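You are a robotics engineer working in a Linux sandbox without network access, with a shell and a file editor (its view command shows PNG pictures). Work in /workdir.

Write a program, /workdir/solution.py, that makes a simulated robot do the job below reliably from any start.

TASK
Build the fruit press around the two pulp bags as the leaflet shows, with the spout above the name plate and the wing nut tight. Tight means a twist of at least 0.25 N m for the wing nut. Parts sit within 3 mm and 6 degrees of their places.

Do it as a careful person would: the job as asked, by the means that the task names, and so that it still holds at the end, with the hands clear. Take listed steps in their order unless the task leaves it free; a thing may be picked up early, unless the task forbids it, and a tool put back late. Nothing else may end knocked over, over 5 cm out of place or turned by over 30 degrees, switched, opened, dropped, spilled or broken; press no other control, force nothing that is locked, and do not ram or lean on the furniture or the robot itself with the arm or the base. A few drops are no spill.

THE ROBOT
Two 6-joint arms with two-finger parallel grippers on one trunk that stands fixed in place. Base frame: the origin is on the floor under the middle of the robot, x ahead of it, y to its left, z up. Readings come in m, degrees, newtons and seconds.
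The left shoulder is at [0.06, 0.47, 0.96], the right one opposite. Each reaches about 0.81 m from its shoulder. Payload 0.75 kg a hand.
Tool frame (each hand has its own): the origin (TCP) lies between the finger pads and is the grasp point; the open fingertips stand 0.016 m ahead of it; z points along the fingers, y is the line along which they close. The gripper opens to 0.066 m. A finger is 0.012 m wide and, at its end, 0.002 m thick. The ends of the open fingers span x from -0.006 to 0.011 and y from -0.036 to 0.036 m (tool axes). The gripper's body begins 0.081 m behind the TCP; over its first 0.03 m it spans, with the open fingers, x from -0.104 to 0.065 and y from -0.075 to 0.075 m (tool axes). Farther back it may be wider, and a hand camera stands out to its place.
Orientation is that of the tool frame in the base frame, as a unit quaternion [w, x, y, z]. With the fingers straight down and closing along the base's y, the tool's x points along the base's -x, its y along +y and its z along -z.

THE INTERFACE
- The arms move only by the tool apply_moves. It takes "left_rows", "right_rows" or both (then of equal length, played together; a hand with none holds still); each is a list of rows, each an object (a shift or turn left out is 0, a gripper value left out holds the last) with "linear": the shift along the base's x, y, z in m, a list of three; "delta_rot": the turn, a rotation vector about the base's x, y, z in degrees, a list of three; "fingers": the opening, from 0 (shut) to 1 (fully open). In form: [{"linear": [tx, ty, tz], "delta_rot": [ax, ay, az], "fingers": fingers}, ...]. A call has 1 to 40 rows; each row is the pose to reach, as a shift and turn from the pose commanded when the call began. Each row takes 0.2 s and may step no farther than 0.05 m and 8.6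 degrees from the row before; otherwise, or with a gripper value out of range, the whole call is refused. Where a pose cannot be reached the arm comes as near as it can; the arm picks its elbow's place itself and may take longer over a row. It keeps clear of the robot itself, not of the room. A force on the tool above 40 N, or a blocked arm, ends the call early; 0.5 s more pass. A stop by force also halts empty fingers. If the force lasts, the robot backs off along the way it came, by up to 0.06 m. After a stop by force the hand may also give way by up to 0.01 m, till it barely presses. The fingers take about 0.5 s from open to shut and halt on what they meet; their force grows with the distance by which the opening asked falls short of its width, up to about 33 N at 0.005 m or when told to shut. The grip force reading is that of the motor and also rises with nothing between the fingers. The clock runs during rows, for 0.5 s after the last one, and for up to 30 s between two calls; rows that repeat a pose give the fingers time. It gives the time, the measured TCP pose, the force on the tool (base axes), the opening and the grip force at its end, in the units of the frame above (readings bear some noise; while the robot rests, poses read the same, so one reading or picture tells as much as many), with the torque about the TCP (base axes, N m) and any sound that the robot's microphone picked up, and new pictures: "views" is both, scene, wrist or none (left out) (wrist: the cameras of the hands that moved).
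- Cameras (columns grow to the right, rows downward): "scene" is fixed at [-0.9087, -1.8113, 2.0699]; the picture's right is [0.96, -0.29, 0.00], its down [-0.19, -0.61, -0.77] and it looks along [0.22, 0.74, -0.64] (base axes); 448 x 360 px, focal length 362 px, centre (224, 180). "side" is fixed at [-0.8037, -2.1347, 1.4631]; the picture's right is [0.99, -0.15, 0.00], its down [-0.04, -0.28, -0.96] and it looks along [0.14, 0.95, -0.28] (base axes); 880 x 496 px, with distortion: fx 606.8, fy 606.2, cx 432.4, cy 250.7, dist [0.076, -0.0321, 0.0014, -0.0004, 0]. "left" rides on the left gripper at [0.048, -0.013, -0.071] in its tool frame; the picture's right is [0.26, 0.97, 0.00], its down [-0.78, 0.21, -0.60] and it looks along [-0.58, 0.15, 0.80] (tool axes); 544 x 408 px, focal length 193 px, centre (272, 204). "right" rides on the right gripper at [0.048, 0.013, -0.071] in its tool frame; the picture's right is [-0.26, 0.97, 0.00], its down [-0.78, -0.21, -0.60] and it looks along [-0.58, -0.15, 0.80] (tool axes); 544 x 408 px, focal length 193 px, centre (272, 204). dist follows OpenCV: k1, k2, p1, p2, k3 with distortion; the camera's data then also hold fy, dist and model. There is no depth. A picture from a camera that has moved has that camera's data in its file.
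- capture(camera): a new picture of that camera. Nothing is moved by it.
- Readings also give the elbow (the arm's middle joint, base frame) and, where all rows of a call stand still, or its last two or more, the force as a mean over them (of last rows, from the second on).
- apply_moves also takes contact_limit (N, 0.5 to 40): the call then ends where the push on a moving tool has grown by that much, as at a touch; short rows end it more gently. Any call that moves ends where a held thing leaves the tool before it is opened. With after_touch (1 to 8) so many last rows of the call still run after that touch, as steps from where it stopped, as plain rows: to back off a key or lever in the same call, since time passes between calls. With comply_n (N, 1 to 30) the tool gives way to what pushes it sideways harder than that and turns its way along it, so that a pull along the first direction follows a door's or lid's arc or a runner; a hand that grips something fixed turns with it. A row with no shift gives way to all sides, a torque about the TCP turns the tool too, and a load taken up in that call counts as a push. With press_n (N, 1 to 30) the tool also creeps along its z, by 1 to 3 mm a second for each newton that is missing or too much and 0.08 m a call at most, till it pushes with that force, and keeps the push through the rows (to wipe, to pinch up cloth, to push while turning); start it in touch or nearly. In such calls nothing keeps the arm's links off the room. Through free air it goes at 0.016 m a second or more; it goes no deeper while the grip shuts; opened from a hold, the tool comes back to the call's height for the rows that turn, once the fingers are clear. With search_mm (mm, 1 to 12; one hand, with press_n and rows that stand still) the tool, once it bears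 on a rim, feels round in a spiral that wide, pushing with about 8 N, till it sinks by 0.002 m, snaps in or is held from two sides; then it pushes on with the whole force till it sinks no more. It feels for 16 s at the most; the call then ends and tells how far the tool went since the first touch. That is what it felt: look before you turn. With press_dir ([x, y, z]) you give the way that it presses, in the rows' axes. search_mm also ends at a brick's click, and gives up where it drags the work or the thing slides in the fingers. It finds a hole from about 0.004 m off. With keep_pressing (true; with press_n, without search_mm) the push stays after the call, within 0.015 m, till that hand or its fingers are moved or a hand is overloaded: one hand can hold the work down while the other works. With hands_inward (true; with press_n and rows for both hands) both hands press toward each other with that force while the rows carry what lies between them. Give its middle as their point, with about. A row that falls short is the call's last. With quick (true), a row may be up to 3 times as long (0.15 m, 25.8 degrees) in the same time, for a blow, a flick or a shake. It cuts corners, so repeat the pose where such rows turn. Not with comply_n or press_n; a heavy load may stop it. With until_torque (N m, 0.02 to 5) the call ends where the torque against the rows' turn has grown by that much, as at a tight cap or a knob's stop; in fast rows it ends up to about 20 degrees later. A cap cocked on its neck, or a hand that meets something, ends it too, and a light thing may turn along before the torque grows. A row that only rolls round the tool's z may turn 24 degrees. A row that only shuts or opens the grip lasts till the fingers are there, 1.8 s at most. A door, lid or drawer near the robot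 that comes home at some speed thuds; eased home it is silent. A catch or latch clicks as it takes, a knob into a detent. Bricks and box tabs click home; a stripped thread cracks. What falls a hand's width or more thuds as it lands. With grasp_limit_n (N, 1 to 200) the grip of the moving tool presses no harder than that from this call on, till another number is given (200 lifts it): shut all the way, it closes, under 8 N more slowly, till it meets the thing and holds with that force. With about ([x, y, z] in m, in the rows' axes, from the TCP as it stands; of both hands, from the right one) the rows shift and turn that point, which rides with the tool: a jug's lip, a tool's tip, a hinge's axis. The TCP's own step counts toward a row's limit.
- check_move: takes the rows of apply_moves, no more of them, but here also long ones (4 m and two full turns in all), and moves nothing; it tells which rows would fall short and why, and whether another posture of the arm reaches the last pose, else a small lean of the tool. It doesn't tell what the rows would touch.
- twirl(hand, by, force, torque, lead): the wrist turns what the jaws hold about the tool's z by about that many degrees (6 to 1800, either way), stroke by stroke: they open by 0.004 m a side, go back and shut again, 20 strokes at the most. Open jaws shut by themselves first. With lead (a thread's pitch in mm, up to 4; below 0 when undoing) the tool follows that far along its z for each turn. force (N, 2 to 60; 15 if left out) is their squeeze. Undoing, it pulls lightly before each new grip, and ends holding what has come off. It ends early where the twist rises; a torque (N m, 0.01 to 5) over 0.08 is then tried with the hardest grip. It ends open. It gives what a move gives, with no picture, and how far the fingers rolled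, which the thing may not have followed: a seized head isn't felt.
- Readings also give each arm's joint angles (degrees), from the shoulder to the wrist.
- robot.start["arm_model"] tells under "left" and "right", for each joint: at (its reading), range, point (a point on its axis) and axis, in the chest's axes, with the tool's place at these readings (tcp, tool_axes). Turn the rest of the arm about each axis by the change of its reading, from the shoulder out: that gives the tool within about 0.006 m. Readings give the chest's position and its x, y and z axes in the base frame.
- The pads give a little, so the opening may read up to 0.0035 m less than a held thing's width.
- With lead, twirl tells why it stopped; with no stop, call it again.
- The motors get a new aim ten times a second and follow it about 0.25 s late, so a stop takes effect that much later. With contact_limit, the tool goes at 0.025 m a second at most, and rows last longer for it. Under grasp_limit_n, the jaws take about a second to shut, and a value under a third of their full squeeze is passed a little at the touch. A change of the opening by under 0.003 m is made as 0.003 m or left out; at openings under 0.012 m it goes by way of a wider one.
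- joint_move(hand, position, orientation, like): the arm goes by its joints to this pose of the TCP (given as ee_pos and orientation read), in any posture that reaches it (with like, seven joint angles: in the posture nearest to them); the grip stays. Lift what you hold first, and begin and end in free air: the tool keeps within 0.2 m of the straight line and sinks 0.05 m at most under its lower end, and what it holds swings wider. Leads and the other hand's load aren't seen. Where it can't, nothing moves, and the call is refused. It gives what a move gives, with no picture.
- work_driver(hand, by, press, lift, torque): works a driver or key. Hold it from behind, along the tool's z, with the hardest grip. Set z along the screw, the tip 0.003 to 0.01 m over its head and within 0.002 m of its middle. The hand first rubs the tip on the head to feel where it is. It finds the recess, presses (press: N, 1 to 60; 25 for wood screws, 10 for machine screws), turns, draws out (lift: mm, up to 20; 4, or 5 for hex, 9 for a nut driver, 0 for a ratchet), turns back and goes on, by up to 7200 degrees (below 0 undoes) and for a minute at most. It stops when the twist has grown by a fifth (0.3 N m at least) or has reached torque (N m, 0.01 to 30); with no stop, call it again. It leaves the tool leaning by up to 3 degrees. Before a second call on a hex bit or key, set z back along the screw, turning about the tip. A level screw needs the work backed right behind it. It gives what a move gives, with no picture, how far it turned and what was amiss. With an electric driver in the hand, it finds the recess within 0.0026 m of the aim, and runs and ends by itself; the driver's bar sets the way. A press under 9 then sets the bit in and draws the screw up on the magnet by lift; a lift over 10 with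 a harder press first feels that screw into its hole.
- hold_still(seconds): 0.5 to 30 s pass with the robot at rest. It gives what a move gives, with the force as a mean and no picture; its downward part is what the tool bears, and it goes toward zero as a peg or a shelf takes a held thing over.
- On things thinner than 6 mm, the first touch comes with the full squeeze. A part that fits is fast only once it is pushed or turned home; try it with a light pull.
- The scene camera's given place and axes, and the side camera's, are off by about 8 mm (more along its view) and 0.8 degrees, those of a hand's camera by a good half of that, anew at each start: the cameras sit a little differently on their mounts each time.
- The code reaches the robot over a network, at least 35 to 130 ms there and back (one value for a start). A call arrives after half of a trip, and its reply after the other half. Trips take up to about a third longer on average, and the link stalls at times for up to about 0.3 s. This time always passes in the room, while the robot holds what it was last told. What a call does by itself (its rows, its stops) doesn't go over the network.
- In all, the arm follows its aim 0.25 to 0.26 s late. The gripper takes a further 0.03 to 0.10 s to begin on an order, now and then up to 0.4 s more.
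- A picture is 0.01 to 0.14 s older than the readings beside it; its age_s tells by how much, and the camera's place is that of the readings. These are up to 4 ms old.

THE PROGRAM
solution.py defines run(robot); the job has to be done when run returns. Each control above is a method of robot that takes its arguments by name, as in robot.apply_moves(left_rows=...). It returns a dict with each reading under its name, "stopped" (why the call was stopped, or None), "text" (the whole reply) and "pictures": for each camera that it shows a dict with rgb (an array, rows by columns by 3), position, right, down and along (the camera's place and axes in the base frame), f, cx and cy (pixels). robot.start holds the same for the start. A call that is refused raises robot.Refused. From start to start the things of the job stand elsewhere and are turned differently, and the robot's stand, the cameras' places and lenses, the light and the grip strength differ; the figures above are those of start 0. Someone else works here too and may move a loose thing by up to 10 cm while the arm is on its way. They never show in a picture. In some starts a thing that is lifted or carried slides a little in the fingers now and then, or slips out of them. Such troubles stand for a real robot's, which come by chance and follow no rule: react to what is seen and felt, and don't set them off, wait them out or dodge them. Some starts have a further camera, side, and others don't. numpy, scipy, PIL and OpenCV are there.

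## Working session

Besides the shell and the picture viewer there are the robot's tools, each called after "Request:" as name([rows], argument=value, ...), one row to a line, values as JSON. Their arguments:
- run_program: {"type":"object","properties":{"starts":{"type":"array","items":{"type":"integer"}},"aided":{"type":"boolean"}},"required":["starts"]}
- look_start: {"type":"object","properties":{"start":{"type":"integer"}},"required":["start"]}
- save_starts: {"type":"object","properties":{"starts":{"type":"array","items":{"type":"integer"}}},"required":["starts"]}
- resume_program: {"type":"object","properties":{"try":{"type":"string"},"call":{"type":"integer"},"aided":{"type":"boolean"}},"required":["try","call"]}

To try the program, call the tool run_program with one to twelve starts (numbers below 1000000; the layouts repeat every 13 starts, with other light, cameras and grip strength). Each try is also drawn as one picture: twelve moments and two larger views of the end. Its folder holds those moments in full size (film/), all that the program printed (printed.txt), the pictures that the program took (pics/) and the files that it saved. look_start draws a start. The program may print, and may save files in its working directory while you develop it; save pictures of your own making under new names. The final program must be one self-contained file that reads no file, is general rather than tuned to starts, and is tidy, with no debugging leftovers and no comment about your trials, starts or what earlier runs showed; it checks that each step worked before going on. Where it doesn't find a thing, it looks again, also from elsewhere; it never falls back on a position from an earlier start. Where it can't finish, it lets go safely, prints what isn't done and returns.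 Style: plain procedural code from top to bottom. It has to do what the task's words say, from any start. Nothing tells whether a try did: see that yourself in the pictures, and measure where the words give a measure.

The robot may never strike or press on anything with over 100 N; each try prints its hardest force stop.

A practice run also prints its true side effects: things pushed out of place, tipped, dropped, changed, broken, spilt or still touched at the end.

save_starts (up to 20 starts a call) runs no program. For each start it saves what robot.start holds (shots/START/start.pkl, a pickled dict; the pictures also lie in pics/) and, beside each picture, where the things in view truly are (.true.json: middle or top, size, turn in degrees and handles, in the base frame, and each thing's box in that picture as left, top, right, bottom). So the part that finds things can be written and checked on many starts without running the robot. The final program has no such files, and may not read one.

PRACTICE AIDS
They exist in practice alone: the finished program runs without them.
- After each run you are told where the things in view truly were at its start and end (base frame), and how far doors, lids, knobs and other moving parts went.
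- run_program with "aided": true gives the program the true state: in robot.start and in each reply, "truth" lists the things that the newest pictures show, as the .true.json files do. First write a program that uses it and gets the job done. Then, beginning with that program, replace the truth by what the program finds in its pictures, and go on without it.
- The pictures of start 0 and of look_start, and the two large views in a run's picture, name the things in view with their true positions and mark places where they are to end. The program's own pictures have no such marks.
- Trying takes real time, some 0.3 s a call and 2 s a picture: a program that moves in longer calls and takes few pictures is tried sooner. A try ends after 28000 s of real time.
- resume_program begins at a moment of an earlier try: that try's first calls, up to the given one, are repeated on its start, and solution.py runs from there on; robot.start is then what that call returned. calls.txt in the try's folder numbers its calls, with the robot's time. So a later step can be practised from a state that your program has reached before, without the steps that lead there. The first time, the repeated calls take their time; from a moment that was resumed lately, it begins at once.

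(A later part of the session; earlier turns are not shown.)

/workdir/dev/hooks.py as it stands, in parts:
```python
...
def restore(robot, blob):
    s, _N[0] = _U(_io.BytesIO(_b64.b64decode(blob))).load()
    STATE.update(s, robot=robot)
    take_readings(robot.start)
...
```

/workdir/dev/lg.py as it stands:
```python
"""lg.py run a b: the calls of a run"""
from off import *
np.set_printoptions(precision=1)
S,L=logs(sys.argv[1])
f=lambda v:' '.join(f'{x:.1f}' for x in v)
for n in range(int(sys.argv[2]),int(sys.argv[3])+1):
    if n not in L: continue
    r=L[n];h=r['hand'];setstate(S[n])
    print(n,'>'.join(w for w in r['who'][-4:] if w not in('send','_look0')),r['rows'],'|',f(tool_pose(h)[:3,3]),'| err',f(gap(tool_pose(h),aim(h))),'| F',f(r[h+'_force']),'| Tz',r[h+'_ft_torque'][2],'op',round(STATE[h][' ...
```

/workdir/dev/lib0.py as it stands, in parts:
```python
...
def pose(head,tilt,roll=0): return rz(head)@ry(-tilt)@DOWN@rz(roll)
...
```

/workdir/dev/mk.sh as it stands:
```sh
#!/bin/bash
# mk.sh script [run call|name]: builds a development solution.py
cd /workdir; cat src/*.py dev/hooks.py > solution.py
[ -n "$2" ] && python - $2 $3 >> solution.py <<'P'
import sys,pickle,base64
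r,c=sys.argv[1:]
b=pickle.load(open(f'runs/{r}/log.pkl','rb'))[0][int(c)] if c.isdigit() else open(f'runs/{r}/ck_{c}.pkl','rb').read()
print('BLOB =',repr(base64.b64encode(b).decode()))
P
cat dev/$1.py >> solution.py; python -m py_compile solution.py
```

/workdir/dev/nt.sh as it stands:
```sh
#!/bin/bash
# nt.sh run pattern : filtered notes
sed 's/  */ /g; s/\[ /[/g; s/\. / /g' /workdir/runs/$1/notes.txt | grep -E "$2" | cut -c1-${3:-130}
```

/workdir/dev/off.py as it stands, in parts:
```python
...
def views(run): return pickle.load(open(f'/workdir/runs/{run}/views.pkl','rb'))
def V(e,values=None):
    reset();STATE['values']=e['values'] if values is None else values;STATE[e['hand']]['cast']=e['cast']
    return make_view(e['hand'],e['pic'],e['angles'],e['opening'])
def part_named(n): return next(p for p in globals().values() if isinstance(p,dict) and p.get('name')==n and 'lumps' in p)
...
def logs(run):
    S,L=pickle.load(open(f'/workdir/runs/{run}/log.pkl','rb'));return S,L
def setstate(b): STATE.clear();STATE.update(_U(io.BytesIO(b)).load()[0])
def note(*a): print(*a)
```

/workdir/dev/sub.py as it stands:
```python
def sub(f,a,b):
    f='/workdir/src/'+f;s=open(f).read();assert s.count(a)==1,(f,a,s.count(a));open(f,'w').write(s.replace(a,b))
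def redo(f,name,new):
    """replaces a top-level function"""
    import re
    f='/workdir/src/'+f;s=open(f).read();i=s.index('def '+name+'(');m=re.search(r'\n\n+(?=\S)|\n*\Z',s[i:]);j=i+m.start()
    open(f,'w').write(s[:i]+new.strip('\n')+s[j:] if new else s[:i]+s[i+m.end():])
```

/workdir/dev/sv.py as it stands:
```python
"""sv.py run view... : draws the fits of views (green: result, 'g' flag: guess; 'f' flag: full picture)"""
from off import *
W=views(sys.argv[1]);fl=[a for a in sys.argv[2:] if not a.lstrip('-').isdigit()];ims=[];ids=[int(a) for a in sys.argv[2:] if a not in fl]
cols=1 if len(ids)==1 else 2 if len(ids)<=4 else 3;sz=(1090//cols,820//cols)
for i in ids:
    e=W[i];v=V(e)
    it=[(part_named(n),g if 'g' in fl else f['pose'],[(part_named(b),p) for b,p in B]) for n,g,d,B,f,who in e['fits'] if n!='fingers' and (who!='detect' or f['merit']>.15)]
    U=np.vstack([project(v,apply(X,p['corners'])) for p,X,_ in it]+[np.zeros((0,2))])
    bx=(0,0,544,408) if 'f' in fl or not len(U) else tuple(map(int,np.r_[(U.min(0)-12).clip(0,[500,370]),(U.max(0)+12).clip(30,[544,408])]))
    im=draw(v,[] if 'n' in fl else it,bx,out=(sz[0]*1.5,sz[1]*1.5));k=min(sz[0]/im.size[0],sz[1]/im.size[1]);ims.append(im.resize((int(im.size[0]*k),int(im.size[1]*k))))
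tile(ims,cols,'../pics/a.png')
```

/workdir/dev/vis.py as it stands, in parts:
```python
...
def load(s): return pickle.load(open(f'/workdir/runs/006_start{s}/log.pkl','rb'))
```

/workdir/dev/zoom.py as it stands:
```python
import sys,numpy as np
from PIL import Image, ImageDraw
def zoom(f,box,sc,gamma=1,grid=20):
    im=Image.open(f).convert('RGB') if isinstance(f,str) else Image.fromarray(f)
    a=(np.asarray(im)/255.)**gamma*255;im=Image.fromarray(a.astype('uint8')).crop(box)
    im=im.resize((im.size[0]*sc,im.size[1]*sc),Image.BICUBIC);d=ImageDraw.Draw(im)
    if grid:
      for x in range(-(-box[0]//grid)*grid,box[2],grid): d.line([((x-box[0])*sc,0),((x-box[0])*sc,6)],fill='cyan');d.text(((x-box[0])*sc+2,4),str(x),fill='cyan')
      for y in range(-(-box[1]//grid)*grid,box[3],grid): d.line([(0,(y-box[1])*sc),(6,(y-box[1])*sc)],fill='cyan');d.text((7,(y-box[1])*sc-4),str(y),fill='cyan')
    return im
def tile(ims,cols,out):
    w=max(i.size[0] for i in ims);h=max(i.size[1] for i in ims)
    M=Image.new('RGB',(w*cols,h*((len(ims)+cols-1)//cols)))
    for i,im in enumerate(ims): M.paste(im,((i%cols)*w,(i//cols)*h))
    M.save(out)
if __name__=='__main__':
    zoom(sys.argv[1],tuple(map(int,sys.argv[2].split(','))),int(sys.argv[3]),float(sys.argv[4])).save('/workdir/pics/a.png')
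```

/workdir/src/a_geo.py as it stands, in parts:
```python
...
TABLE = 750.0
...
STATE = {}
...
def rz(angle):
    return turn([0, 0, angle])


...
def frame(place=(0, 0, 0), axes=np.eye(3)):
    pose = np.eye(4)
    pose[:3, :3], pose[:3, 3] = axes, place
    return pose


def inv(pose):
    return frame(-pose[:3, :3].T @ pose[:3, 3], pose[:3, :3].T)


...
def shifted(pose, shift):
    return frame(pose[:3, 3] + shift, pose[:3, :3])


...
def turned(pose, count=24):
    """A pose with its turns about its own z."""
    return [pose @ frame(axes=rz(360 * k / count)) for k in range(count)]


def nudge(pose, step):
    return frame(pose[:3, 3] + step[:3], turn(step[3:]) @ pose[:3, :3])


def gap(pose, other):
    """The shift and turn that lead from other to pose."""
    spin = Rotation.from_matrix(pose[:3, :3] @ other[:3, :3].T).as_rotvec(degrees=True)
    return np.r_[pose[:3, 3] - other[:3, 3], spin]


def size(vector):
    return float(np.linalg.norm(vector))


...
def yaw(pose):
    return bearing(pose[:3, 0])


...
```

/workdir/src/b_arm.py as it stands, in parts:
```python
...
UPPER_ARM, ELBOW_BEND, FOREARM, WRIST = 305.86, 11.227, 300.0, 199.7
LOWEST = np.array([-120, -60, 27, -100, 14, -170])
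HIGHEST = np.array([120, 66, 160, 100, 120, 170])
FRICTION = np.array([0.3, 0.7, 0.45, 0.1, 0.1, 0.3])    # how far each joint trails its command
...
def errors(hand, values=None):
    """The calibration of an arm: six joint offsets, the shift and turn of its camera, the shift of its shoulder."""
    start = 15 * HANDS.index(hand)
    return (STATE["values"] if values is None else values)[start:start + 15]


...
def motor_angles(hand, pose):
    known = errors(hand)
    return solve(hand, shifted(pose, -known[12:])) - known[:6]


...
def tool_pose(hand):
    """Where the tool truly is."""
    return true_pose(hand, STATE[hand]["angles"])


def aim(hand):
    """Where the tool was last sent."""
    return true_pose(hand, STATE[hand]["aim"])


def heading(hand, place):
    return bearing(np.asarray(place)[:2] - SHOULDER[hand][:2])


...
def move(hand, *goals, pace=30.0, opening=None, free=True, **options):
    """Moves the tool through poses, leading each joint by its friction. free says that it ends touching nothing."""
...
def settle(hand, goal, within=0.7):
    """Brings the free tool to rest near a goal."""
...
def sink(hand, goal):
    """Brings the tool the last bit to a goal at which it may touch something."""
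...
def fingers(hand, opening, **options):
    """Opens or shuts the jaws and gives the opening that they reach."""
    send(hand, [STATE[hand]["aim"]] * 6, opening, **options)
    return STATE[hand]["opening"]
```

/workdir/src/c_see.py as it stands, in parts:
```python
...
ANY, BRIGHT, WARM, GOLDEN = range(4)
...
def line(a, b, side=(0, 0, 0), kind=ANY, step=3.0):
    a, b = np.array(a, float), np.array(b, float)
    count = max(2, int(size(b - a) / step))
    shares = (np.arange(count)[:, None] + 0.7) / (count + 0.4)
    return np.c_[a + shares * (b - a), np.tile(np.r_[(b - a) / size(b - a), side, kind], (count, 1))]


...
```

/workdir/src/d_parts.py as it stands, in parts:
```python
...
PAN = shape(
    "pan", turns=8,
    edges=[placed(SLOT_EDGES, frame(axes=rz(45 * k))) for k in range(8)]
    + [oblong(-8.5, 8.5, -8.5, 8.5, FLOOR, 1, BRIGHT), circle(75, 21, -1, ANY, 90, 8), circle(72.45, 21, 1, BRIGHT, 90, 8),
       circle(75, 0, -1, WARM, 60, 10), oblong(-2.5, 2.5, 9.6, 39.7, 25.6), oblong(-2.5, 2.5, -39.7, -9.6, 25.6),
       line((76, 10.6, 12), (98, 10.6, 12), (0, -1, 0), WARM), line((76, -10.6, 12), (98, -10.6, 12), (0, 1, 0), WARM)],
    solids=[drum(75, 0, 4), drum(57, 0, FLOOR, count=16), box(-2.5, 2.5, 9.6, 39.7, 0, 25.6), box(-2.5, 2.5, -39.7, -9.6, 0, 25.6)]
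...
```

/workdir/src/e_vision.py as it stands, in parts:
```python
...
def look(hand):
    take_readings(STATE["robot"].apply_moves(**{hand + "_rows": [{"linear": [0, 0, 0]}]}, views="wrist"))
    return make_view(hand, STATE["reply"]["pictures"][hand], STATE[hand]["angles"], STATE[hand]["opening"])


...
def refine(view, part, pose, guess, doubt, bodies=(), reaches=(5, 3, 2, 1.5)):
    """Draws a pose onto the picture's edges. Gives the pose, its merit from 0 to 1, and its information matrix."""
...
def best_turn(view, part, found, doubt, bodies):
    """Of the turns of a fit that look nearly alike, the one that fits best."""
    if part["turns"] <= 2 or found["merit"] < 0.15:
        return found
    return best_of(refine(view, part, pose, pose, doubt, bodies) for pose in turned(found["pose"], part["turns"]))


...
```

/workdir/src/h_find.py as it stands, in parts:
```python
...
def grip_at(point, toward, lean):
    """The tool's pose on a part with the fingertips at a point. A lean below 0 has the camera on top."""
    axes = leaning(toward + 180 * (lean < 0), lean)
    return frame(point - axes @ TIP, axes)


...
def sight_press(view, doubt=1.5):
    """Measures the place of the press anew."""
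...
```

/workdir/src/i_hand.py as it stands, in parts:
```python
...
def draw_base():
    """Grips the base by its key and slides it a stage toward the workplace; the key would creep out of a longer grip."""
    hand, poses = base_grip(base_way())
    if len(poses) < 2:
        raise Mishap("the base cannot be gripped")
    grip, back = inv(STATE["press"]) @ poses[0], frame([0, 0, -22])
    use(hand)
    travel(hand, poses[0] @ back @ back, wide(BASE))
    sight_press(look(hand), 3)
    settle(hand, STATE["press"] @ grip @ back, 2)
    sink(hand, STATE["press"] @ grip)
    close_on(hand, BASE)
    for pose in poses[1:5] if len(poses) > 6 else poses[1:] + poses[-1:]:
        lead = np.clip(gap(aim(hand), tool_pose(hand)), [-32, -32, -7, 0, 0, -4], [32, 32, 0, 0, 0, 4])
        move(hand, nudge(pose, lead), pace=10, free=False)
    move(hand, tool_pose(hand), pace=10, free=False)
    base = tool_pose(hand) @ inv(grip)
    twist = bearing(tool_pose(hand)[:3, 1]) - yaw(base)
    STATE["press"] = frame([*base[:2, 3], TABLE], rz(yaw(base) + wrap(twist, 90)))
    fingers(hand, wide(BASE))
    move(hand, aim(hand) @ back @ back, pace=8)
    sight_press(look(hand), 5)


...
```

```bash
cd /workdir/dev; for s in 0 3 5 8; do echo "== $s"; ./nt.sh 016_start$s "MISHAP|STEP|sight_loose|sight_press|find_press|TEXT" 100; done
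```

```text
== 0
[48 v17] STEP 0 base 152.40
[62 v23] sight_loose spacer 0.71 0.79 [0.8 -0.5 0.9 0 -0 0 ]
[82 v25] sight_loose spacer 0.73 0.78 [0.1 -0.7 0.9 0 -0 -0 ]
[94 v26] MISHAP stopped in row 8 (right hand): the held thing left the tool; the commanded pose is n
[100 v27] find_press base 0.75 0.77 [0.6 0 0.2 0 0 0 ]
[116 v34] sight_loose washer 0.55 0.59 [0.6 -0.4 -0.2 -0 0 0 ]
[134 v36] sight_press base 0.55 0.77 [-0.5 -1.2 0.7 0.1 -0 -0.2]
[147 v36] MISHAP stopped in row 7 (right hand): the arm was blocked; the commanded pose is now the m
[153 v37] find_press base 0.14 0.19 [-15.7 18.8 0.1 -0 -0.1 0 ]
[158 v38] sight_press base 0.58 0.82 [-0.7 -1.3 0.3 0.2 -0.1 -0.1]
[172 v39] sight_press base 0.56 0.79 [5.2 -0.3 -0.2 0.1 -0.1 -0 ]
[174 v40] sight_press base 0.58 0.82 [-0.3 -0.2 -0.2 0.1 -0.1 0.1]
[187 v41] sight_press base 0.59 0.83 [1.6 -0.4 -0.7 0.1 -0.1 0.2]
[189 v42] sight_press base 0.59 0.83 [0.3 0.1 0.1 0.1 -0.1 -0 ]
[201 v43] sight_press base 0.58 0.82 [2.3 -0.2 -0.7 0.1 -0.1 0.1]
[201 v43] STEP 1 pan 548.20
[207 v44] find_press base 0.60 0.61 [-0.1 3 -1 0.1 -0.1 -0.7]
[210 v45] sight_loose pan 0.52 0.93 [0.2 -0.1 0.7 -0 0.1 0.1]
[210 v45] MISHAP the pan is not where it was
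[216 v46] find_press base 0.61 0.62 [-0.5 0.3 -1 0.1 -0.1 0.1]
[216 v46] MISHAP a place is out of reach
[220 v47] find_press base 0.68 0.69 [-0.5 0.6 -0.8 0 0 0.7]
[220 v47] MISHAP a place is out of reach
 persist(*STEPS[k][1:])
== 3
[54 v20] STEP 0 base 173.20
[68 v26] sight_loose spacer 0.71 0.75 [0.4 2.3 0.5 -0 -0 0 ]
[73 v28] sight_loose spacer 0.68 0.72 [0.4 -0.4 1 -0 -0.1 0 ]
[92 v30] sight_press base 0.52 0.74 [-3.1 0.1 0.5 0.2 0.1 0.2]
[101 v30] MISHAP stopped in row 6 (right hand): the held thing left the tool; the commanded pose is 
[107 v31] find_press base 0.55 0.58 [-23.7 -9.6 -0.4 -0.1 -0 -4.1]
[113 v32] sight_press base 0.53 0.75 [-3.6 -0.1 0.8 0.1 0.2 0.3]
[121 v32] MISHAP stopped in row 7 (right hand): the held thing left the tool; the commanded pose is 
[127 v33] find_press base 0.71 0.72 [-18.2 -2.3 0.1 -0.1 -0.1 -5.3]
[133 v34] sight_press base 0.54 0.76 [-2.1 -0.2 0.9 0.1 -0 0.6]
[141 v34] MISHAP stopped in row 7 (right hand): the held thing left the tool; the commanded pose is 
 persist(*STEPS[k][1:])
== 5
[46 v17] STEP 0 base 152.80
[60 v23] sight_loose spacer 0.76 0.84 [0.7 -0.8 1.1 0 -0 0 ]
[79 v25] sight_loose spacer 0.80 0.85 [0 -0.9 0.6 -0 -0 0 ]
[98 v27] sight_press base 0.57 0.81 [-1.1 -0.4 0.5 0.1 0 0.1]
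[112 v28] sight_press base 0.58 0.82 [4.8 -0.6 0.3 0.1 -0.1 0.3]
[114 v29] sight_press base 0.58 0.82 [0.1 -0 -0.1 0.1 -0.1 0 ]
[129 v30] sight_press base 0.59 0.84 [6.3 -1.6 0.1 0.2 -0.2 0.3]
[129 v30] STEP 1 pan 374.20
[135 v31] find_press base 0.51 0.52 [-2.8 4.4 -0.7 -0 0.1 0.3]
[138 v32] sight_loose pan 0.44 0.88 [-0.4 -0.1 1.7 0.3 0.1 0.1]
[138 v32] MISHAP the pan is not where it was
[144 v33] find_press base 0.53 0.54 [-1 0.8 -0.7 0 0.1 0.3]
[144 v33] MISHAP a place is out of reach
[148 v34] find_press base 0.48 0.49 [-0.8 1.5 -0.1 -0.1 0.1 0.3]
[148 v34] MISHAP a place is out of reach
 persist(*STEPS[k][1:])
== 8
[46 v17] STEP 0 base 151.10
[64 v25] sight_loose spacer 0.00 0.00 [0 0 0 0 0 -0.]
[64 v25] MISHAP the spacer is not where it was
[69 v26] find_press base 0.69 0.70 [0.3 0.4 -0.3 0.1 0.1 0 ]
[77 v29] sight_loose spacer 0.72 0.76 [0.3 -1.1 0.9 0 -0.1 -0 ]
[97 v31] sight_press base 0.51 0.71 [-3.3 -1.2 -0.2 0.2 0.1 0.3]
[105 v31] MISHAP stopped in row 6 (right hand): the held thing left the tool; the commanded pose is 
[111 v32] find_press base 0.70 0.71 [-9.8 -9.2 -0.2 0.1 0.1 -3.6]
[117 v33] sight_press base 0.52 0.74 [-1.9 -0.6 -0.2 0.1 0.1 0.1]
[124 v33] MISHAP stopped in row 7 (right hand): the held thing left the tool; the commanded pose is 
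 persist(*STEPS[k][1:])
```

```bash
cd /workdir/dev && python lg.py 016_start8 98 105 | cut -c1-150;  python lg.py 016_start3 96 101 | cut -c1-150; python lg.py 016_start5 103 109 | cut -c1-150; python lg.py 016_start0 140 147 1 | cut -c1-200; python sv.py 016_start8 31 33 f; cp ../pics/a.png ../pics/b.png; python sv.py 016_start0 45 f
```

```text
98 draw_base>settle>move 7 | 468.4 -78.1 812.9 | err -0.8 0.1 -2.0 0.5 0.2 -0.4 | F -0.9 -1.7 -1.2 | Tz -0.02 op 36.0
99 draw_base>settle>shake 13 | 468.4 -77.6 812.6 | err -0.8 0.6 -2.3 -0.4 0.1 0.5 | F 1.4 0.5 -2.2 | Tz 0.01 op 36.0
100 draw_base>sink>move 10 | 485.9 -73.1 803.0 | err 0.6 -0.1 2.2 0.2 -0.3 0.0 | F 1.0 0.9 0.1 | Tz -0.04 op 36.0
101 draw_base>sink>shake 13 | 485.5 -74.7 800.9 | err 0.2 -1.7 0.1 0.1 0.2 -0.5 | F -0.4 0.0 -0.8 | Tz 0.02 op 36.0
102 draw_base>sink>shake 13 | 485.5 -72.0 801.7 | err 0.4 -0.7 0.9 0.2 -0.0 -0.6 | F 2.2 1.1 -2.1 | Tz -0.02 op 36.0
103 draw_base>close_on>fingers 6 | 486.3 -72.6 801.7 | err 1.3 -1.3 1.0 0.2 -0.1 -0.3 | F 0.5 1.6 0.5 | Tz -0.16 op 15.8
104 bring_base_near>draw_base>move 7 | 473.2 -80.0 803.2 | err 7.7 -1.4 3.2 0.1 -0.8 0.2 | F 11.3 8.7 -1.1 | Tz 0.51 op 16.2
105 bring_base_near>draw_base>move 8 | 437.7 -85.4 800.3 | err 0.0 0.0 0.0 0.0 0.0 0.0 | F -1.2 -1.8 0.0 | Tz 0.0 op 0.0
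96 draw_base>sink>shake 13 | 553.5 -190.3 802.9 | err 1.8 -0.0 1.4 0.5 -0.5 -0.1 | F 1.5 1.1 -1.3 | Tz -0.06 op 35.7
97 draw_base>sink>shake 13 | 550.8 -192.0 801.5 | err 0.9 -1.8 1.5 0.3 -0.0 -0.4 | F -1.5 -1.5 -0.2 | Tz 0.01 op 35.7
98 draw_base>close_on>fingers 6 | 550.5 -190.9 801.8 | err 0.7 -0.7 1.8 0.3 -0.2 -0.3 | F 0.6 0.3 0.3 | Tz 0.17 op 15.7
99 bring_base_near>draw_base>move 7 | 539.9 -194.3 802.3 | err 8.9 -4.8 3.2 0.2 -1.0 -0.0 | F 12.7 4.1 -0.3 | Tz 0.28 op 16.1
100 bring_base_near>draw_base>move 9 | 516.2 -199.1 803.8 | err 16.4 -13.8 6.0 0.1 -1.3 -1.4 | F 15.8 3.4 -4.8 | Tz 0.3 op 16.1
101 bring_base_near>draw_base>move 9 | 478.0 -178.8 800.9 | err 0.0 0.0 0.0 0.0 0.0 0.0 | F 0.8 -0.2 1.2 | Tz 0.04 op 0.0
103 draw_base>sink>shake 13 | 512.2 -74.2 802.0 | err -0.8 0.9 0.6 -0.2 -0.1 0.1 | F 0.0 1.3 -1.2 | Tz 0.03 op 36.1
104 draw_base>close_on>fingers 6 | 512.1 -75.2 801.7 | err -0.9 -0.1 0.2 -0.3 0.2 -0.2 | F -0.9 -0.7 0.7 | Tz 0.12 op 16.0
105 bring_base_near>draw_base>move 7 | 500.4 -83.1 801.9 | err 7.6 -1.7 1.1 0.1 -0.6 0.4 | F 12.8 8.2 -1.6 | Tz 0.2 op 16.0
106 bring_base_near>draw_base>move 9 | 477.4 -95.5 802.6 | err 15.5 -8.9 2.8 0.0 -0.7 -0.7 | F 13.3 4.1 -0.5 | Tz 0.48 op 16.0
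107 bring_base_near>draw_base>move 8 | 456.1 -103.2 803.0 | err 24.3 -17.0 4.8 -0.1 -0.8 -2.1 | F 14.9 4.1 -0.7 | Tz 0.18 op 16.0
108 bring_base_near>draw_base>move 9 | 432.2 -106.2 803.1 | err 31.4 -21.4 6.9 -0.1 -1.4 -3.1 | F 16.2 4.5 0.8 | Tz 0.1 op 16.0
109 bring_base_near>draw_base>move 10 | 432.4 -106.7 803.3 | err 0.2 -0.5 0.2 -0.1 0.2 -0.2 | F 1.4 1.7 -0.6 | Tz 0.19 op 16.0
140 draw_base>sink>move 10 | 543.5 22.5 807.6 | err 2.0 0.0 5.9 0.2 -0.5 0.1 | F 1.9 2.0 0.2 | Tz 0.01 op 36.3 | dq -0.1 -0.5 0.2 -0.5 -0.2 0.1 q [ 54  62  50 -57  38  78]
141 draw_base>sink>shake 13 | 541.7 23.3 803.1 | err 0.1 0.8 1.4 0.2 -0.5 0.1 | F -0.9 0.7 -1.5 | Tz -0.02 op 36.3 | dq 0.1 -0.1 0.3 -0.9 -0.3 0.8 q [ 55  62  50 -57  38  78]
142 draw_base>sink>shake 13 | 541.2 21.7 801.7 | err -0.2 -0.0 1.4 -0.1 -0.0 -0.0 | F -0.9 -1.4 0.3 | Tz -0.02 op 36.3 | dq 0.0 -0.1 -0.0 0.2 0.2 -0.3 q [ 55  62  50 -56  39  78]
143 draw_base>close_on>fingers 6 | 540.9 22.1 801.9 | err -0.5 0.4 1.6 -0.1 0.0 -0.0 | F -0.7 -2.1 -0.4 | Tz -0.18 op 17.8 | dq 0.1 -0.1 -0.1 0.2 0.3 -0.3 q [ 55  62  50 -56  39  78]
144 bring_base_near>draw_base>move 7 | 532.0 16.2 802.2 | err 13.1 -7.3 2.8 0.9 -0.6 -0.8 | F 10.2 6.3 0.1 | Tz -0.36 op 16.5 | dq -1.4 -0.0 -0.2 -0.8 -1.0 0.7 q [ 56  60  54 -60  40  85]
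145 bring_base_near>draw_base>move 9 | 513.8 7.8 802.2 | err 32.4 -23.6 4.0 -0.1 -1.2 -2.6 | F 12.0 0.6 0.1 | Tz 0.42 op 15.8 | dq -3.5 0.1 -0.3 -1.4 -0.4 0.1 q [ 58  59  58 -63  44  91]
146 bring_base_near>draw_base>move 10 | 495.8 5.1 802.3 | err 56.9 -42.7 5.3 -0.2 -1.6 -5.6 | F 19.1 1.7 0.0 | Tz -0.1 op 15.8 | dq -6.1 -0.1 -0.0 -2.0 0.1 0.6 q [ 60  58  60 -64  48  96]
147 bring_base_near>draw_base>move 8 | 485.1 4.9 802.6 | err 0.0 0.0 0.0 0.0 0.0 0.0 | F -3.8 -5.9 0.6 | Tz -0.17 op 15.8 | dq 0.0 0.0 0.0 0.0 0.0 0.0 q [ 61  58  60 -63  50  97]
```

View /workdir/pics/b.png

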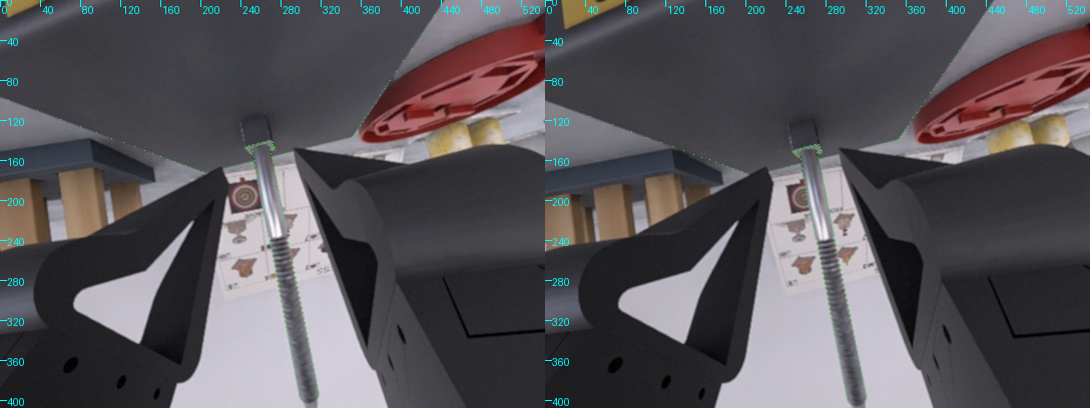

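```bash
cd /workdir/dev && python - <<'P'
from off import *
for s,ns in ((0,(143,146)),(3,(98,100)),(5,(104,108)),(8,(103,104))):
    S,L=logs(f'016_start{s}');setstate(S[ns[0]]);print(s,[L[n]['right_finger_force'] for n in ns],errors('right').round(1))
P
cat > x2.py <<'P'
def main(robot):
    restore(robot, BLOB)
    hand = "right"
    sight_press(look(hand), 3)
    for point, lean in (([16, 0, 37], 58), ([14, 0, 46], 58), ([30, 0, 44], 62)):
        grip, back = grip_at(np.array(point, float), 0, lean), frame([0, 0, -22])
        move(hand, STATE["press"] @ grip @ back @ back, opening=36)
        sight_press(look(hand), 3)
        settle(hand, STATE["press"] @ grip @ back, 2)
        sink(hand, STATE["press"] @ grip)
        note(point, fingers(hand, 0)); look(hand)
        start = aim(hand); d = -start[:3, 2] * [1, 1, 0]; d /= size(d)
        try:
            for k in (1, 2):
                move(hand, shifted(start, d * 22 * k), pace=10, free=False)
                note(STATE["reply"]["right_force"], STATE[hand]["opening"], gap(tool_pose(hand), aim(hand)))
            move(hand, tool_pose(hand), pace=10, free=False)
        except Mishap as m: note("lost")
        base = tool_pose(hand) @ inv(grip)
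        STATE["press"] = frame([*base[:2, 3], TABLE], rz(yaw(base)))
        fingers(hand, 36)
        move(hand, aim(hand) @ back @ back, pace=8)
        sight_press(look(hand), 10)
P
./mk.sh x2 016_start8 97
```

```text
0 [32.5, 33.1] [-0.6 -0.5  0.1  2.4  0.8 -0.5  9.   6.3 -1.4  0.1 -0.  -0.1  0.7 -2.3 -0.8]
3 [26.1, 25.8] [-0.4 -0.2  0.1  0.6  1.9  2.   4.6 -0.8  0.2  0.3 -0.2  0.   0.9  2.1  1.1]
5 [29.6, 30.2] [-0.5 -0.1 -0.1  0.8  2.3  1.1  1.6 -1.3 -5.7 -0.1  0.2 -0.2  0.  -5.5  0.1]
8 [27.9, 27.8] [-1.1 -0.7  0.7  2.   2.5  0.6 -3.9  4.1 -0.7  0.1 -0.4 -0.1  0.5 -1.4 -0.2]
```

Request:
resume_program(try="016_start8", call=97)

```text
start 8: the program ran to its end; ended at 297 s after 1 calls; force stops 0; side effects: none; picture: runs/017_start8/film.png
truly, at the start (base frame, m): press base middle [0.498, -0.068, 0.851], turned -72.0 degrees; juice pan middle [0.528, 0.125, 0.763], turned -90.0 degrees; pulp bag middle [0.639, 0.257, 0.781], turned 1.0 degrees; pulp bag middle [0.638, 0.317, 0.781], turned 1.0 degrees; basket stave middle [0.575, -0.22, 0.798], turned -85.0 degrees; basket stave middle [0.579, -0.272, 0.798], turned -85.0 degrees; basket stave middle [0.584, -0.324, 0.798], turned -85.0 degrees; basket stave middle [0.588, -0.376, 0.798], turned -85.0 degrees; basket stave middle [0.631, -0.216, 0.798], turned -85.0 degrees; basket stave middle [0.635, -0.267, 0.798], turned -85.0 degrees; basket stave middle [0.639, -0.319, 0.798], turned -85.0 degrees; basket stave middle [0.644, -0.371, 0.798], turned -85.0 degrees; basket hoop middle [0.489, 0.331, 0.758], turned -55.0 degrees; pressing plate middle [0.526, -0.523, 0.765], turned -87.0 degrees; spacer block middle [0.455, -0.228, 0.759], turned -83.0 degrees; spacer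 block middle [0.488, -0.319, 0.759], turned -84.0 degrees
truly, at the end (base frame, m): press base middle [0.498, -0.068, 0.851], turned -72.0 degrees; juice pan middle [0.528, 0.125, 0.763], turned -90.0 degrees; pulp bag middle [0.639, 0.257, 0.781], turned 1.0 degrees; pulp bag middle [0.638, 0.317, 0.781], turned 1.0 degrees; basket stave middle [0.575, -0.22, 0.798], turned -85.0 degrees; basket stave middle [0.579, -0.272, 0.798], turned -85.0 degrees; basket stave middle [0.584, -0.324, 0.798], turned -85.0 degrees; basket stave middle [0.588, -0.376, 0.798], turned -85.0 degrees; basket stave middle [0.631, -0.216, 0.798], turned -85.0 degrees; basket stave middle [0.635, -0.267, 0.798], turned -85.0 degrees; basket stave middle [0.639, -0.319, 0.798], turned -85.0 degrees; basket stave middle [0.644, -0.371, 0.798], turned -85.0 degrees; basket hoop middle [0.489, 0.331, 0.758], turned -55.0 degrees; pressing plate middle [0.526, -0.523, 0.765], turned -87.0 degrees; spacer block middle [0.281, -0.498, 0.759], turned -4.0 degrees; spacer block middle [0.488, -0.319, 0.759], turned -84.0 degrees
<run_path>.Mishap: a place is out of reach
```

```bash
cd /workdir/dev && ./nt.sh 017_start8 .
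```

```text
[98 v0] sight_press base 0.51 0.72 [-0.4 -0.2 -0.1 0.1 0.1 0.1]
[98 v0] Traceback (most recent call last):
 File "solution.py", line 1463, in run
 main(_Proxy(robot))
 ~~~~^^^^^^^^^^^^^^^
 File "solution.py", line 1477, in main
 move(hand, STATE["press"] @ grip @ back @ back, opening=36)
 ~~~~^^^^^^^^^^^^^^^^^^^^^^^^^^^^^^^^^^^^^^^^^^^^^^^^^^^^^^^
 File "solution.py", line 253, in move
 raise Mishap("a place is out of reach")
<run_path>.Mishap: a place is out of reach
[98 v0] real 1.09 cpu 0.93
```

```bash
cd /workdir/dev && sed -i 's/for point, lean in .*/for point, lean in (([14, 0, 38], 50), ([18, 0, 50], 50), ([26, 0, 46], 50)):/' x2.py && ./mk.sh x2 016_start8 97
```

```text
(no output)
```

Request:
resume_program(try="016_start8", call=97)

```text
start 8: the program ran to its end; ended at 297 s after 1 calls; force stops 0; side effects: none; picture: runs/018_start8/film.png
truly, at the start (base frame, m): press base middle [0.498, -0.068, 0.851], turned -72.0 degrees; juice pan middle [0.528, 0.125, 0.763], turned -90.0 degrees; pulp bag middle [0.639, 0.257, 0.781], turned 1.0 degrees; pulp bag middle [0.638, 0.317, 0.781], turned 1.0 degrees; basket stave middle [0.575, -0.22, 0.798], turned -85.0 degrees; basket stave middle [0.579, -0.272, 0.798], turned -85.0 degrees; basket stave middle [0.584, -0.324, 0.798], turned -85.0 degrees; basket stave middle [0.588, -0.376, 0.798], turned -85.0 degrees; basket stave middle [0.631, -0.216, 0.798], turned -85.0 degrees; basket stave middle [0.635, -0.267, 0.798], turned -85.0 degrees; basket stave middle [0.639, -0.319, 0.798], turned -85.0 degrees; basket stave middle [0.644, -0.371, 0.798], turned -85.0 degrees; basket hoop middle [0.489, 0.331, 0.758], turned -55.0 degrees; pressing plate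 middle [0.526, -0.523, 0.765], turned -87.0 degrees; spacer block middle [0.455, -0.228, 0.759], turned -83.0 degrees; spacer block middle [0.488, -0.319, 0.759], turned -84.0 degrees
truly, at the end (base frame, m): press base middle [0.498, -0.068, 0.851], turned -72.0 degrees; juice pan middle [0.528, 0.125, 0.763], turned -90.0 degrees; pulp bag middle [0.639, 0.257, 0.781], turned 1.0 degrees; pulp bag middle [0.638, 0.317, 0.781], turned 1.0 degrees; basket stave middle [0.575, -0.22, 0.798], turned -85.0 degrees; basket stave middle [0.579, -0.272, 0.798], turned -85.0 degrees; basket stave middle [0.584, -0.324, 0.798], turned -85.0 degrees; basket stave middle [0.588, -0.376, 0.798], turned -85.0 degrees; basket stave middle [0.631, -0.216, 0.798], turned -85.0 degrees; basket stave middle [0.635, -0.267, 0.798], turned -85.0 degrees; basket stave middle [0.639, -0.319, 0.798], turned -85.0 degrees; basket stave middle [0.644, -0.371, 0.798], turned -85.0 degrees; basket hoop middle [0.489, 0.331, 0.758], turned -55.0 degrees; pressing plate middle [0.526, -0.523, 0.765], turned -87.0 degrees; spacer block middle [0.281, -0.498, 0.759], turned -4.0 degrees; spacer block middle [0.488, -0.319, 0.759], turned -84.0 degrees
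<run_path>.Mishap: a place is out of reach
```

```bash
cd /workdir/dev && ./nt.sh 018_start8 .
```

```text
[98 v0] sight_press base 0.51 0.72 [-0.3 -0.2 -0.1 0.1 0.1 0.1]
[98 v0] Traceback (most recent call last):
 File "solution.py", line 1463, in run
 main(_Proxy(robot))
 ~~~~^^^^^^^^^^^^^^^
 File "solution.py", line 1477, in main
 move(hand, STATE["press"] @ grip @ back @ back, opening=36)
 ~~~~^^^^^^^^^^^^^^^^^^^^^^^^^^^^^^^^^^^^^^^^^^^^^^^^^^^^^^^
 File "solution.py", line 253, in move
 raise Mishap("a place is out of reach")
<run_path>.Mishap: a place is out of reach
[98 v0] real 1.10 cpu 1.04
```

```bash
cd /workdir/dev && sed -i 's/grip_at(np.array(point, float), 0, lean)/grip_at(rz(180) @ point, 180, lean)/; s/\[14, 0, 38\], 50/[14, 0, 37], 55/; s/\[26, 0, 46\], 50/[28, 0, 46], 58/' x2.py && ./mk.sh x2 016_start8 97
```

```text
(no output)
```

Request:
resume_program(try="016_start8", call=97)

```text
start 8: the program ran to its end; ended at 297 s after 1 calls; force stops 0; side effects: none; picture: runs/019_start8/film.png
truly, at the start (base frame, m): press base middle [0.498, -0.068, 0.851], turned -72.0 degrees; juice pan middle [0.528, 0.125, 0.763], turned -90.0 degrees; pulp bag middle [0.639, 0.257, 0.781], turned 1.0 degrees; pulp bag middle [0.638, 0.317, 0.781], turned 1.0 degrees; basket stave middle [0.575, -0.22, 0.798], turned -85.0 degrees; basket stave middle [0.579, -0.272, 0.798], turned -85.0 degrees; basket stave middle [0.584, -0.324, 0.798], turned -85.0 degrees; basket stave middle [0.588, -0.376, 0.798], turned -85.0 degrees; basket stave middle [0.631, -0.216, 0.798], turned -85.0 degrees; basket stave middle [0.635, -0.267, 0.798], turned -85.0 degrees; basket stave middle [0.639, -0.319, 0.798], turned -85.0 degrees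; basket stave middle [0.644, -0.371, 0.798], turned -85.0 degrees; basket hoop middle [0.489, 0.331, 0.758], turned -55.0 degrees; pressing plate middle [0.526, -0.523, 0.765], turned -87.0 degrees; spacer block middle [0.455, -0.228, 0.759], turned -83.0 degrees; spacer block middle [0.488, -0.319, 0.759], turned -84.0 degrees
truly, at the end (base frame, m): press base middle [0.498, -0.068, 0.851], turned -72.0 degrees; juice pan middle [0.528, 0.125, 0.763], turned -90.0 degrees; pulp bag middle [0.639, 0.257, 0.781], turned 1.0 degrees; pulp bag middle [0.638, 0.317, 0.781], turned 1.0 degrees; basket stave middle [0.575, -0.22, 0.798], turned -85.0 degrees; basket stave middle [0.579, -0.272, 0.798], turned -85.0 degrees; basket stave middle [0.584, -0.324, 0.798], turned -85.0 degrees; basket stave middle [0.588, -0.376, 0.798], turned -85.0 degrees; basket stave middle [0.631, -0.216, 0.798], turned -85.0 degrees; basket stave middle [0.635, -0.267, 0.798], turned -85.0 degrees; basket stave middle [0.639, -0.319, 0.798], turned -85.0 degrees; basket stave middle [0.644, -0.371, 0.798], turned -85.0 degrees; basket hoop middle [0.489, 0.331, 0.758], turned -55.0 degrees; pressing plate middle [0.526, -0.523, 0.765], turned -87.0 degrees; spacer block middle [0.281, -0.498, 0.759], turned -4.0 degrees; spacer block middle [0.488, -0.319, 0.759], turned -84.0 degrees
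<run_path>.Mishap: a place is out of reach
```

```bash
cd /workdir/dev && ./nt.sh 019_start8 .
```

```text
[98 v0] sight_press base 0.51 0.72 [-0.3 -0.2 -0.1 0.1 0.1 0.1]
[98 v0] Traceback (most recent call last):
 File "solution.py", line 1463, in run
 main(_Proxy(robot))
 ~~~~^^^^^^^^^^^^^^^
 File "solution.py", line 1477, in main
 move(hand, STATE["press"] @ grip @ back @ back, opening=36)
 ~~~~^^^^^^^^^^^^^^^^^^^^^^^^^^^^^^^^^^^^^^^^^^^^^^^^^^^^^^^
 File "solution.py", line 253, in move
 raise Mishap("a place is out of reach")
<run_path>.Mishap: a place is out of reach
[98 v0] real 1.14 cpu 0.98
```

```bash
cd /workdir/dev && python - <<'P'
from off import *
for s,n in ((8,97),(3,92),(0,134)):
  S,L=logs(f'016_start{s}');setstate(S[n]);print(yaw(STATE['press']))
  for point, lean in (([6,0,38],50),([14, 0, 37], 55), ([18, 0, 50], 50), ([28, 0, 46], 58),([22,0,52],53)):
    g=STATE['press']@grip_at(rz(180)@point,180,lean)
    print(point,lean,motor_angles('right',g).round(),motor_angles('right',g@frame([0,0,-44])).round())
import pickle
m=pickle.load(open(glob.glob('/workdir/shots/*/start.pkl')[0],'rb'))['arm_model']['right'];print([j['range'] for j in m['joints']] if 'joints' in m else m.keys())
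P
```

```text
-162.02510185924012
[6, 0, 38] 50 [ 53.  42.  95. -95.  23. 116.] [ 55.  34. 103. -94.  24. 116.]
[14, 0, 37] 55 [  53.   44.   95. -108.   26.  129.] [  56.   36.  104. -108.   28.  130.]
[18, 0, 50] 50 [ 52.  42.  92. -89.  22. 108.] [ 54.  34. 100. -88.  24. 110.]
[28, 0, 46] 58 [  52.   44.   93. -112.   27.  131.] [  55.   37.  102. -112.   30.  133.]
[22, 0, 52] 53 [ 52.  42.  93. -98.  23. 117.] [ 55.  35. 101. -97.  25. 119.]
-176.47348070246503
[6, 0, 38] 50 [ 39.  39. 100. -98.  24. 120.] [ 42.  32. 107. -95.  26. 120.]
[14, 0, 37] 55 [  39.   41.  100. -110.   28.  132.] [  42.   34.  108. -108.   30.  133.]
[18, 0, 50] 50 [ 38.  39.  97. -92.  24. 113.] [ 41.  31. 105. -91.  25. 113.]
[28, 0, 46] 58 [  39.   42.   99. -113.   30.  134.] [  42.   35.  107. -112.   32.  135.]
[22, 0, 52] 53 [  38.   39.   98. -101.   25.  121.] [ 41.  32. 106. -99.  27. 122.]
-178.22076131323533
[6, 0, 38] 50 [ 57.  69.  37. -54.  52.  79.] [ 60.  60.  50. -57.  52.  85.]
[14, 0, 37] 55 [ 57.  71.  38. -61.  51.  86.] [ 60.  61.  52. -65.  51.  93.]
[18, 0, 50] 50 [ 56.  71.  30. -51.  54.  75.] [ 59.  61.  46. -54.  53.  82.]
[28, 0, 46] 58 [ 57.  72.  34. -64.  51.  85.] [ 60.  62.  50. -68.  51.  94.]
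[22, 0, 52] 53 [ 56.  71.  32. -56.  53.  78.] [ 59.  61.  48. -59.  52.  86.]
dict_keys(['at', 'range', 'point', 'axis', 'slides', 'tcp', 'tool_axes'])
```

```bash
cd /workdir/dev && python - <<'P'
import pickle,glob
print(pickle.load(open(glob.glob('/workdir/shots/*/start.pkl')[0],'rb'))['arm_model']['right']['range'])
P
sed -i 's/\[14, 0, 37\], 55/[14, 0, 37], 50/; s/\[28, 0, 46\], 58/[28, 0, 46], 52/; s/^    hand = "right"/    hand = "right"; LOWEST[3] = -135/' x2.py && ./mk.sh x2 016_start8 97
```

```text
[[-175.0, 175.0], [-104.0, 70.0], [0.0, 0.0], [2.0, 178.0], [-175.0, 175.0], [-105.0, 126.0], [-175.0, 175.0]]
```

Request:
resume_program(try="016_start8", call=97)

```text
start 8: the program ran to its end; ended at 392 s after 46 calls; force stops 0; side effects: none; picture: runs/020_start8/film.png
truly, at the start (base frame, m): press base middle [0.498, -0.068, 0.851], turned -72.0 degrees; juice pan middle [0.528, 0.125, 0.763], turned -90.0 degrees; pulp bag middle [0.639, 0.257, 0.781], turned 1.0 degrees; pulp bag middle [0.638, 0.317, 0.781], turned 1.0 degrees; basket stave middle [0.575, -0.22, 0.798], turned -85.0 degrees; basket stave middle [0.579, -0.272, 0.798], turned -85.0 degrees; basket stave middle [0.584, -0.324, 0.798], turned -85.0 degrees; basket stave middle [0.588, -0.376, 0.798], turned -85.0 degrees; basket stave middle [0.631, -0.216, 0.798], turned -85.0 degrees; basket stave middle [0.635, -0.267, 0.798], turned -85.0 degrees; basket stave middle [0.639, -0.319, 0.798], turned -85.0 degrees; basket stave middle [0.644, -0.371, 0.798], turned -85.0 degrees; basket hoop middle [0.489, 0.331, 0.758], turned -55.0 degrees; pressing plate middle [0.526, -0.523, 0.765], turned -87.0 degrees; spacer block middle [0.455, -0.228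, 0.759], turned -83.0 degrees; spacer block middle [0.488, -0.319, 0.759], turned -84.0 degrees
truly, at the end (base frame, m): press base middle [0.423, -0.125, 0.851], turned -79.0 degrees; juice pan middle [0.528, 0.125, 0.763], turned -90.0 degrees; pulp bag middle [0.639, 0.257, 0.781], turned 1.0 degrees; pulp bag middle [0.638, 0.317, 0.781], turned 1.0 degrees; basket stave middle [0.575, -0.22, 0.798], turned -85.0 degrees; basket stave middle [0.579, -0.272, 0.798], turned -85.0 degrees; basket stave middle [0.584, -0.324, 0.798], turned -85.0 degrees; basket stave middle [0.588, -0.376, 0.798], turned -85.0 degrees; basket stave middle [0.631, -0.216, 0.798], turned -85.0 degrees; basket stave middle [0.635, -0.267, 0.798], turned -85.0 degrees; basket stave middle [0.639, -0.319, 0.798], turned -85.0 degrees; basket stave middle [0.644, -0.371, 0.798], turned -85.0 degrees; basket hoop middle [0.489, 0.331, 0.758], turned -55.0 degrees; pressing plate middle [0.526, -0.523, 0.765], turned -87.0 degrees; spacer block middle [0.281, -0.498, 0.759], turned -4.0 degrees; spacer block middle [0.488, -0.319, 0.759], turned -84.0 degrees
```

```bash
cd /workdir/dev && ./nt.sh 020_start8 .
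```

```text
[98 v0] sight_press base 0.51 0.72 [-0.3 -0.2 -0.1 0.1 0.1 0.1]
[100 v1] sight_press base 0.52 0.74 [-1.7 -0.1 0.4 0.2 0 -0.1]
[106 v1] [14, 0, 37] 15.80
[108 v2] [11.3, 8.7, -1.4] 15.80 [7.3 -1.4 2.1 0.2 -0.5 -0.2]
[109 v2] [13.6, 8.1, -0.2] 15.80 [11.7 -5 2.1 0.3 -0.7 -1 ]
[113 v3] sight_press base 0.53 0.74 [2.9 0 -0.5 -0 0.1 -0.3]
[115 v4] sight_press base 0.53 0.75 [0.7 0.9 0.1 0.1 0.2 0.2]
[121 v4] [18, 0, 50] 7.90
[123 v5] [11.8, 7.6, 0.1] 7.90 [10.5 -1.7 7 0.8 -1 -0.6]
[124 v5] [14.0, 8.1, 1.2] 7.90 [16 -6.4 7.1 0.5 -1.3 -1.3]
[128 v6] sight_press base 0.52 0.73 [-2.3 -1 -0.7 -0 0.1 -0.8]
[130 v7] sight_press base 0.52 0.73 [-1.1 -0.2 0.2 0 0 -0 ]
[136 v7] [28, 0, 46] 6.50
[138 v8] [13.3, 9.7, -0.1] 6.50 [11 3.1 11.4 1.1 -1.4 -0.1]
[139 v8] [11.6, 7.3, 1.0] 6.80 [15.7 -3.4 11.3 1.1 -1.5 -1.1]
[143 v9] sight_press base 0.55 0.77 [1.5 -1 -1 -0 0.1 -2.1]
[143 v9] real 51.32 cpu 3.36
```

```bash
cd /workdir/dev && python - <<'P'
from off import *
for s,ids in ((0,range(18,23)),(5,range(18,22)),(3,range(21,25)),(8,range(18,22))):
  W=views(f'016_start{s}')
  for i in list(ids)+{0:[45],5:[32]}.get(s,[]):
    e=W[i];F=[x for x in e['fits'] if x[0]=='pan']
    if not F: continue
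    v=V(e);n,g,d,B,f,who=max(F,key=lambda x:x[4]['merit']);B=[(part_named(b),p) for b,p in B]
    R=[refine(v,PAN,p,p,d,B) for p in turned(f['pose'],8)]
    print(s,i,who,[f"{yaw(r['pose']):.0f}:{r['merit']:.2f}/{r['sharpness']:.2f}" for r in R])
P
```

```text
0 18 detect ['-176:0.63/0.86', '-131:0.47/0.76', '-86:0.48/0.78', '-41:0.47/0.76', '4:0.52/0.83', '49:0.47/0.76', '94:0.48/0.77', '139:0.47/0.76']
0 45 sight_loose ['-176:0.52/0.93', '-131:0.50/0.81', '-86:0.53/0.82', '-41:0.47/0.80', '4:0.48/0.90', '49:0.56/0.83', '94:0.44/0.82', '139:0.55/0.82']
5 18 detect ['180:0.55/0.80', '-135:0.42/0.71', '-90:0.43/0.71', '-45:0.43/0.71', '-0:0.47/0.78', '45:0.42/0.71', '90:0.43/0.72', '135:0.42/0.70']
5 32 sight_loose ['180:0.44/0.88', '-135:0.50/0.79', '-90:0.49/0.80', '-45:0.54/0.79', '-0:0.42/0.86', '45:0.52/0.81', '90:0.39/0.79', '135:0.51/0.81']
3 21 detect ['-179:0.62/0.82', '-134:0.46/0.74', '-89:0.54/0.75', '-44:0.48/0.74', '1:0.51/0.80', '46:0.46/0.73', '91:0.46/0.73', '136:0.45/0.72']
8 18 detect ['180:0.58/0.76', '-135:0.42/0.67', '-90:0.43/0.68', '-45:0.42/0.67', '-0:0.47/0.75', '45:0.42/0.67', '90:0.43/0.68', '135:0.42/0.67']
```

View /workdir/pics/a.png

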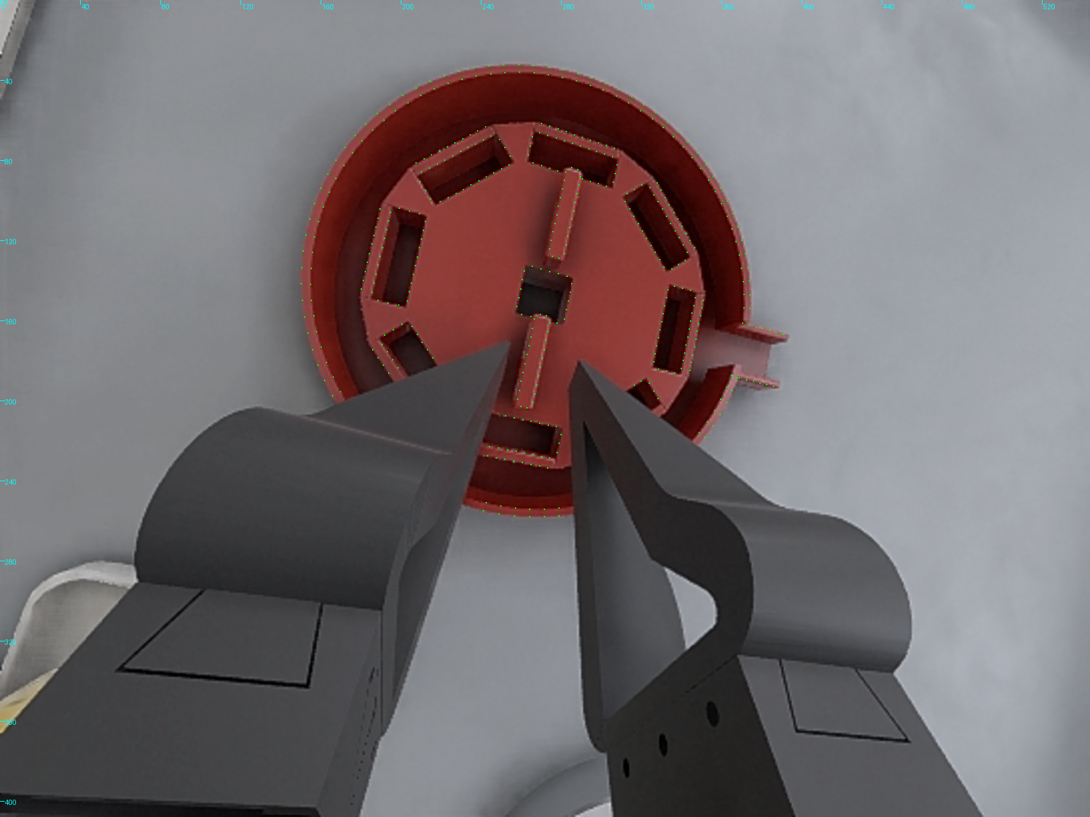

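```bash
cd /workdir/dev && python - <<'P'
from sub import *
sub('e_vision.py','''    return best_of(refine(view, part, pose, pose, doubt, bodies) for pose in turned(found["pose"], part["turns"]))''','''    return best_of((refine(view, part, pose, pose, doubt, bodies) for pose in turned(found["pose"], part["turns"])), "sharpness")''')
redo('e_vision.py','best_of','''
def best_of(fits, measure="merit"):
    return max(fits, key=lambda found: found[measure])
''')
sub('d_parts.py','line((76, 10.6, 12), (98, 10.6, 12), (0, -1, 0), WARM), line((76, -10.6, 12), (98, -10.6, 12), (0, 1, 0), WARM)]','line((76, 10.6, 12), (98, 10.6, 12), (0, -1, 0), WARM, 0.8), line((76, -10.6, 12), (98, -10.6, 12), (0, 1, 0), WARM, 0.8)]')
sub('h_find.py','[6, 0, 38]','[14, 0, 37]')
sub('b_arm.py','27, -100, 14','27, -130, 14');sub('b_arm.py','160, 100, 120','160, 130, 120')
sub('i_hand.py','''        lead = np.clip(gap(aim(hand), tool_pose(hand)), [-32, -32, -7, 0, 0, -4], [32, 32, 0, 0, 0, 4])
        move(hand, nudge(pose, lead), pace=10, free=False)
''','''        axes = rz(heading(hand, pose[:3, 3]))
        along, across, _ = gap(pose, tool_pose(hand))[:3] @ axes
        lead = [np.clip(2 * along, -33, 33) - along, np.clip(4 * across, -55, 55) - across, -2]     # the waist is soft
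        move(hand, shifted(pose, axes @ lead), pace=10, free=False)
''')
P
python sv.py 016_start5 31 34 f
```

```text
(no output)
```

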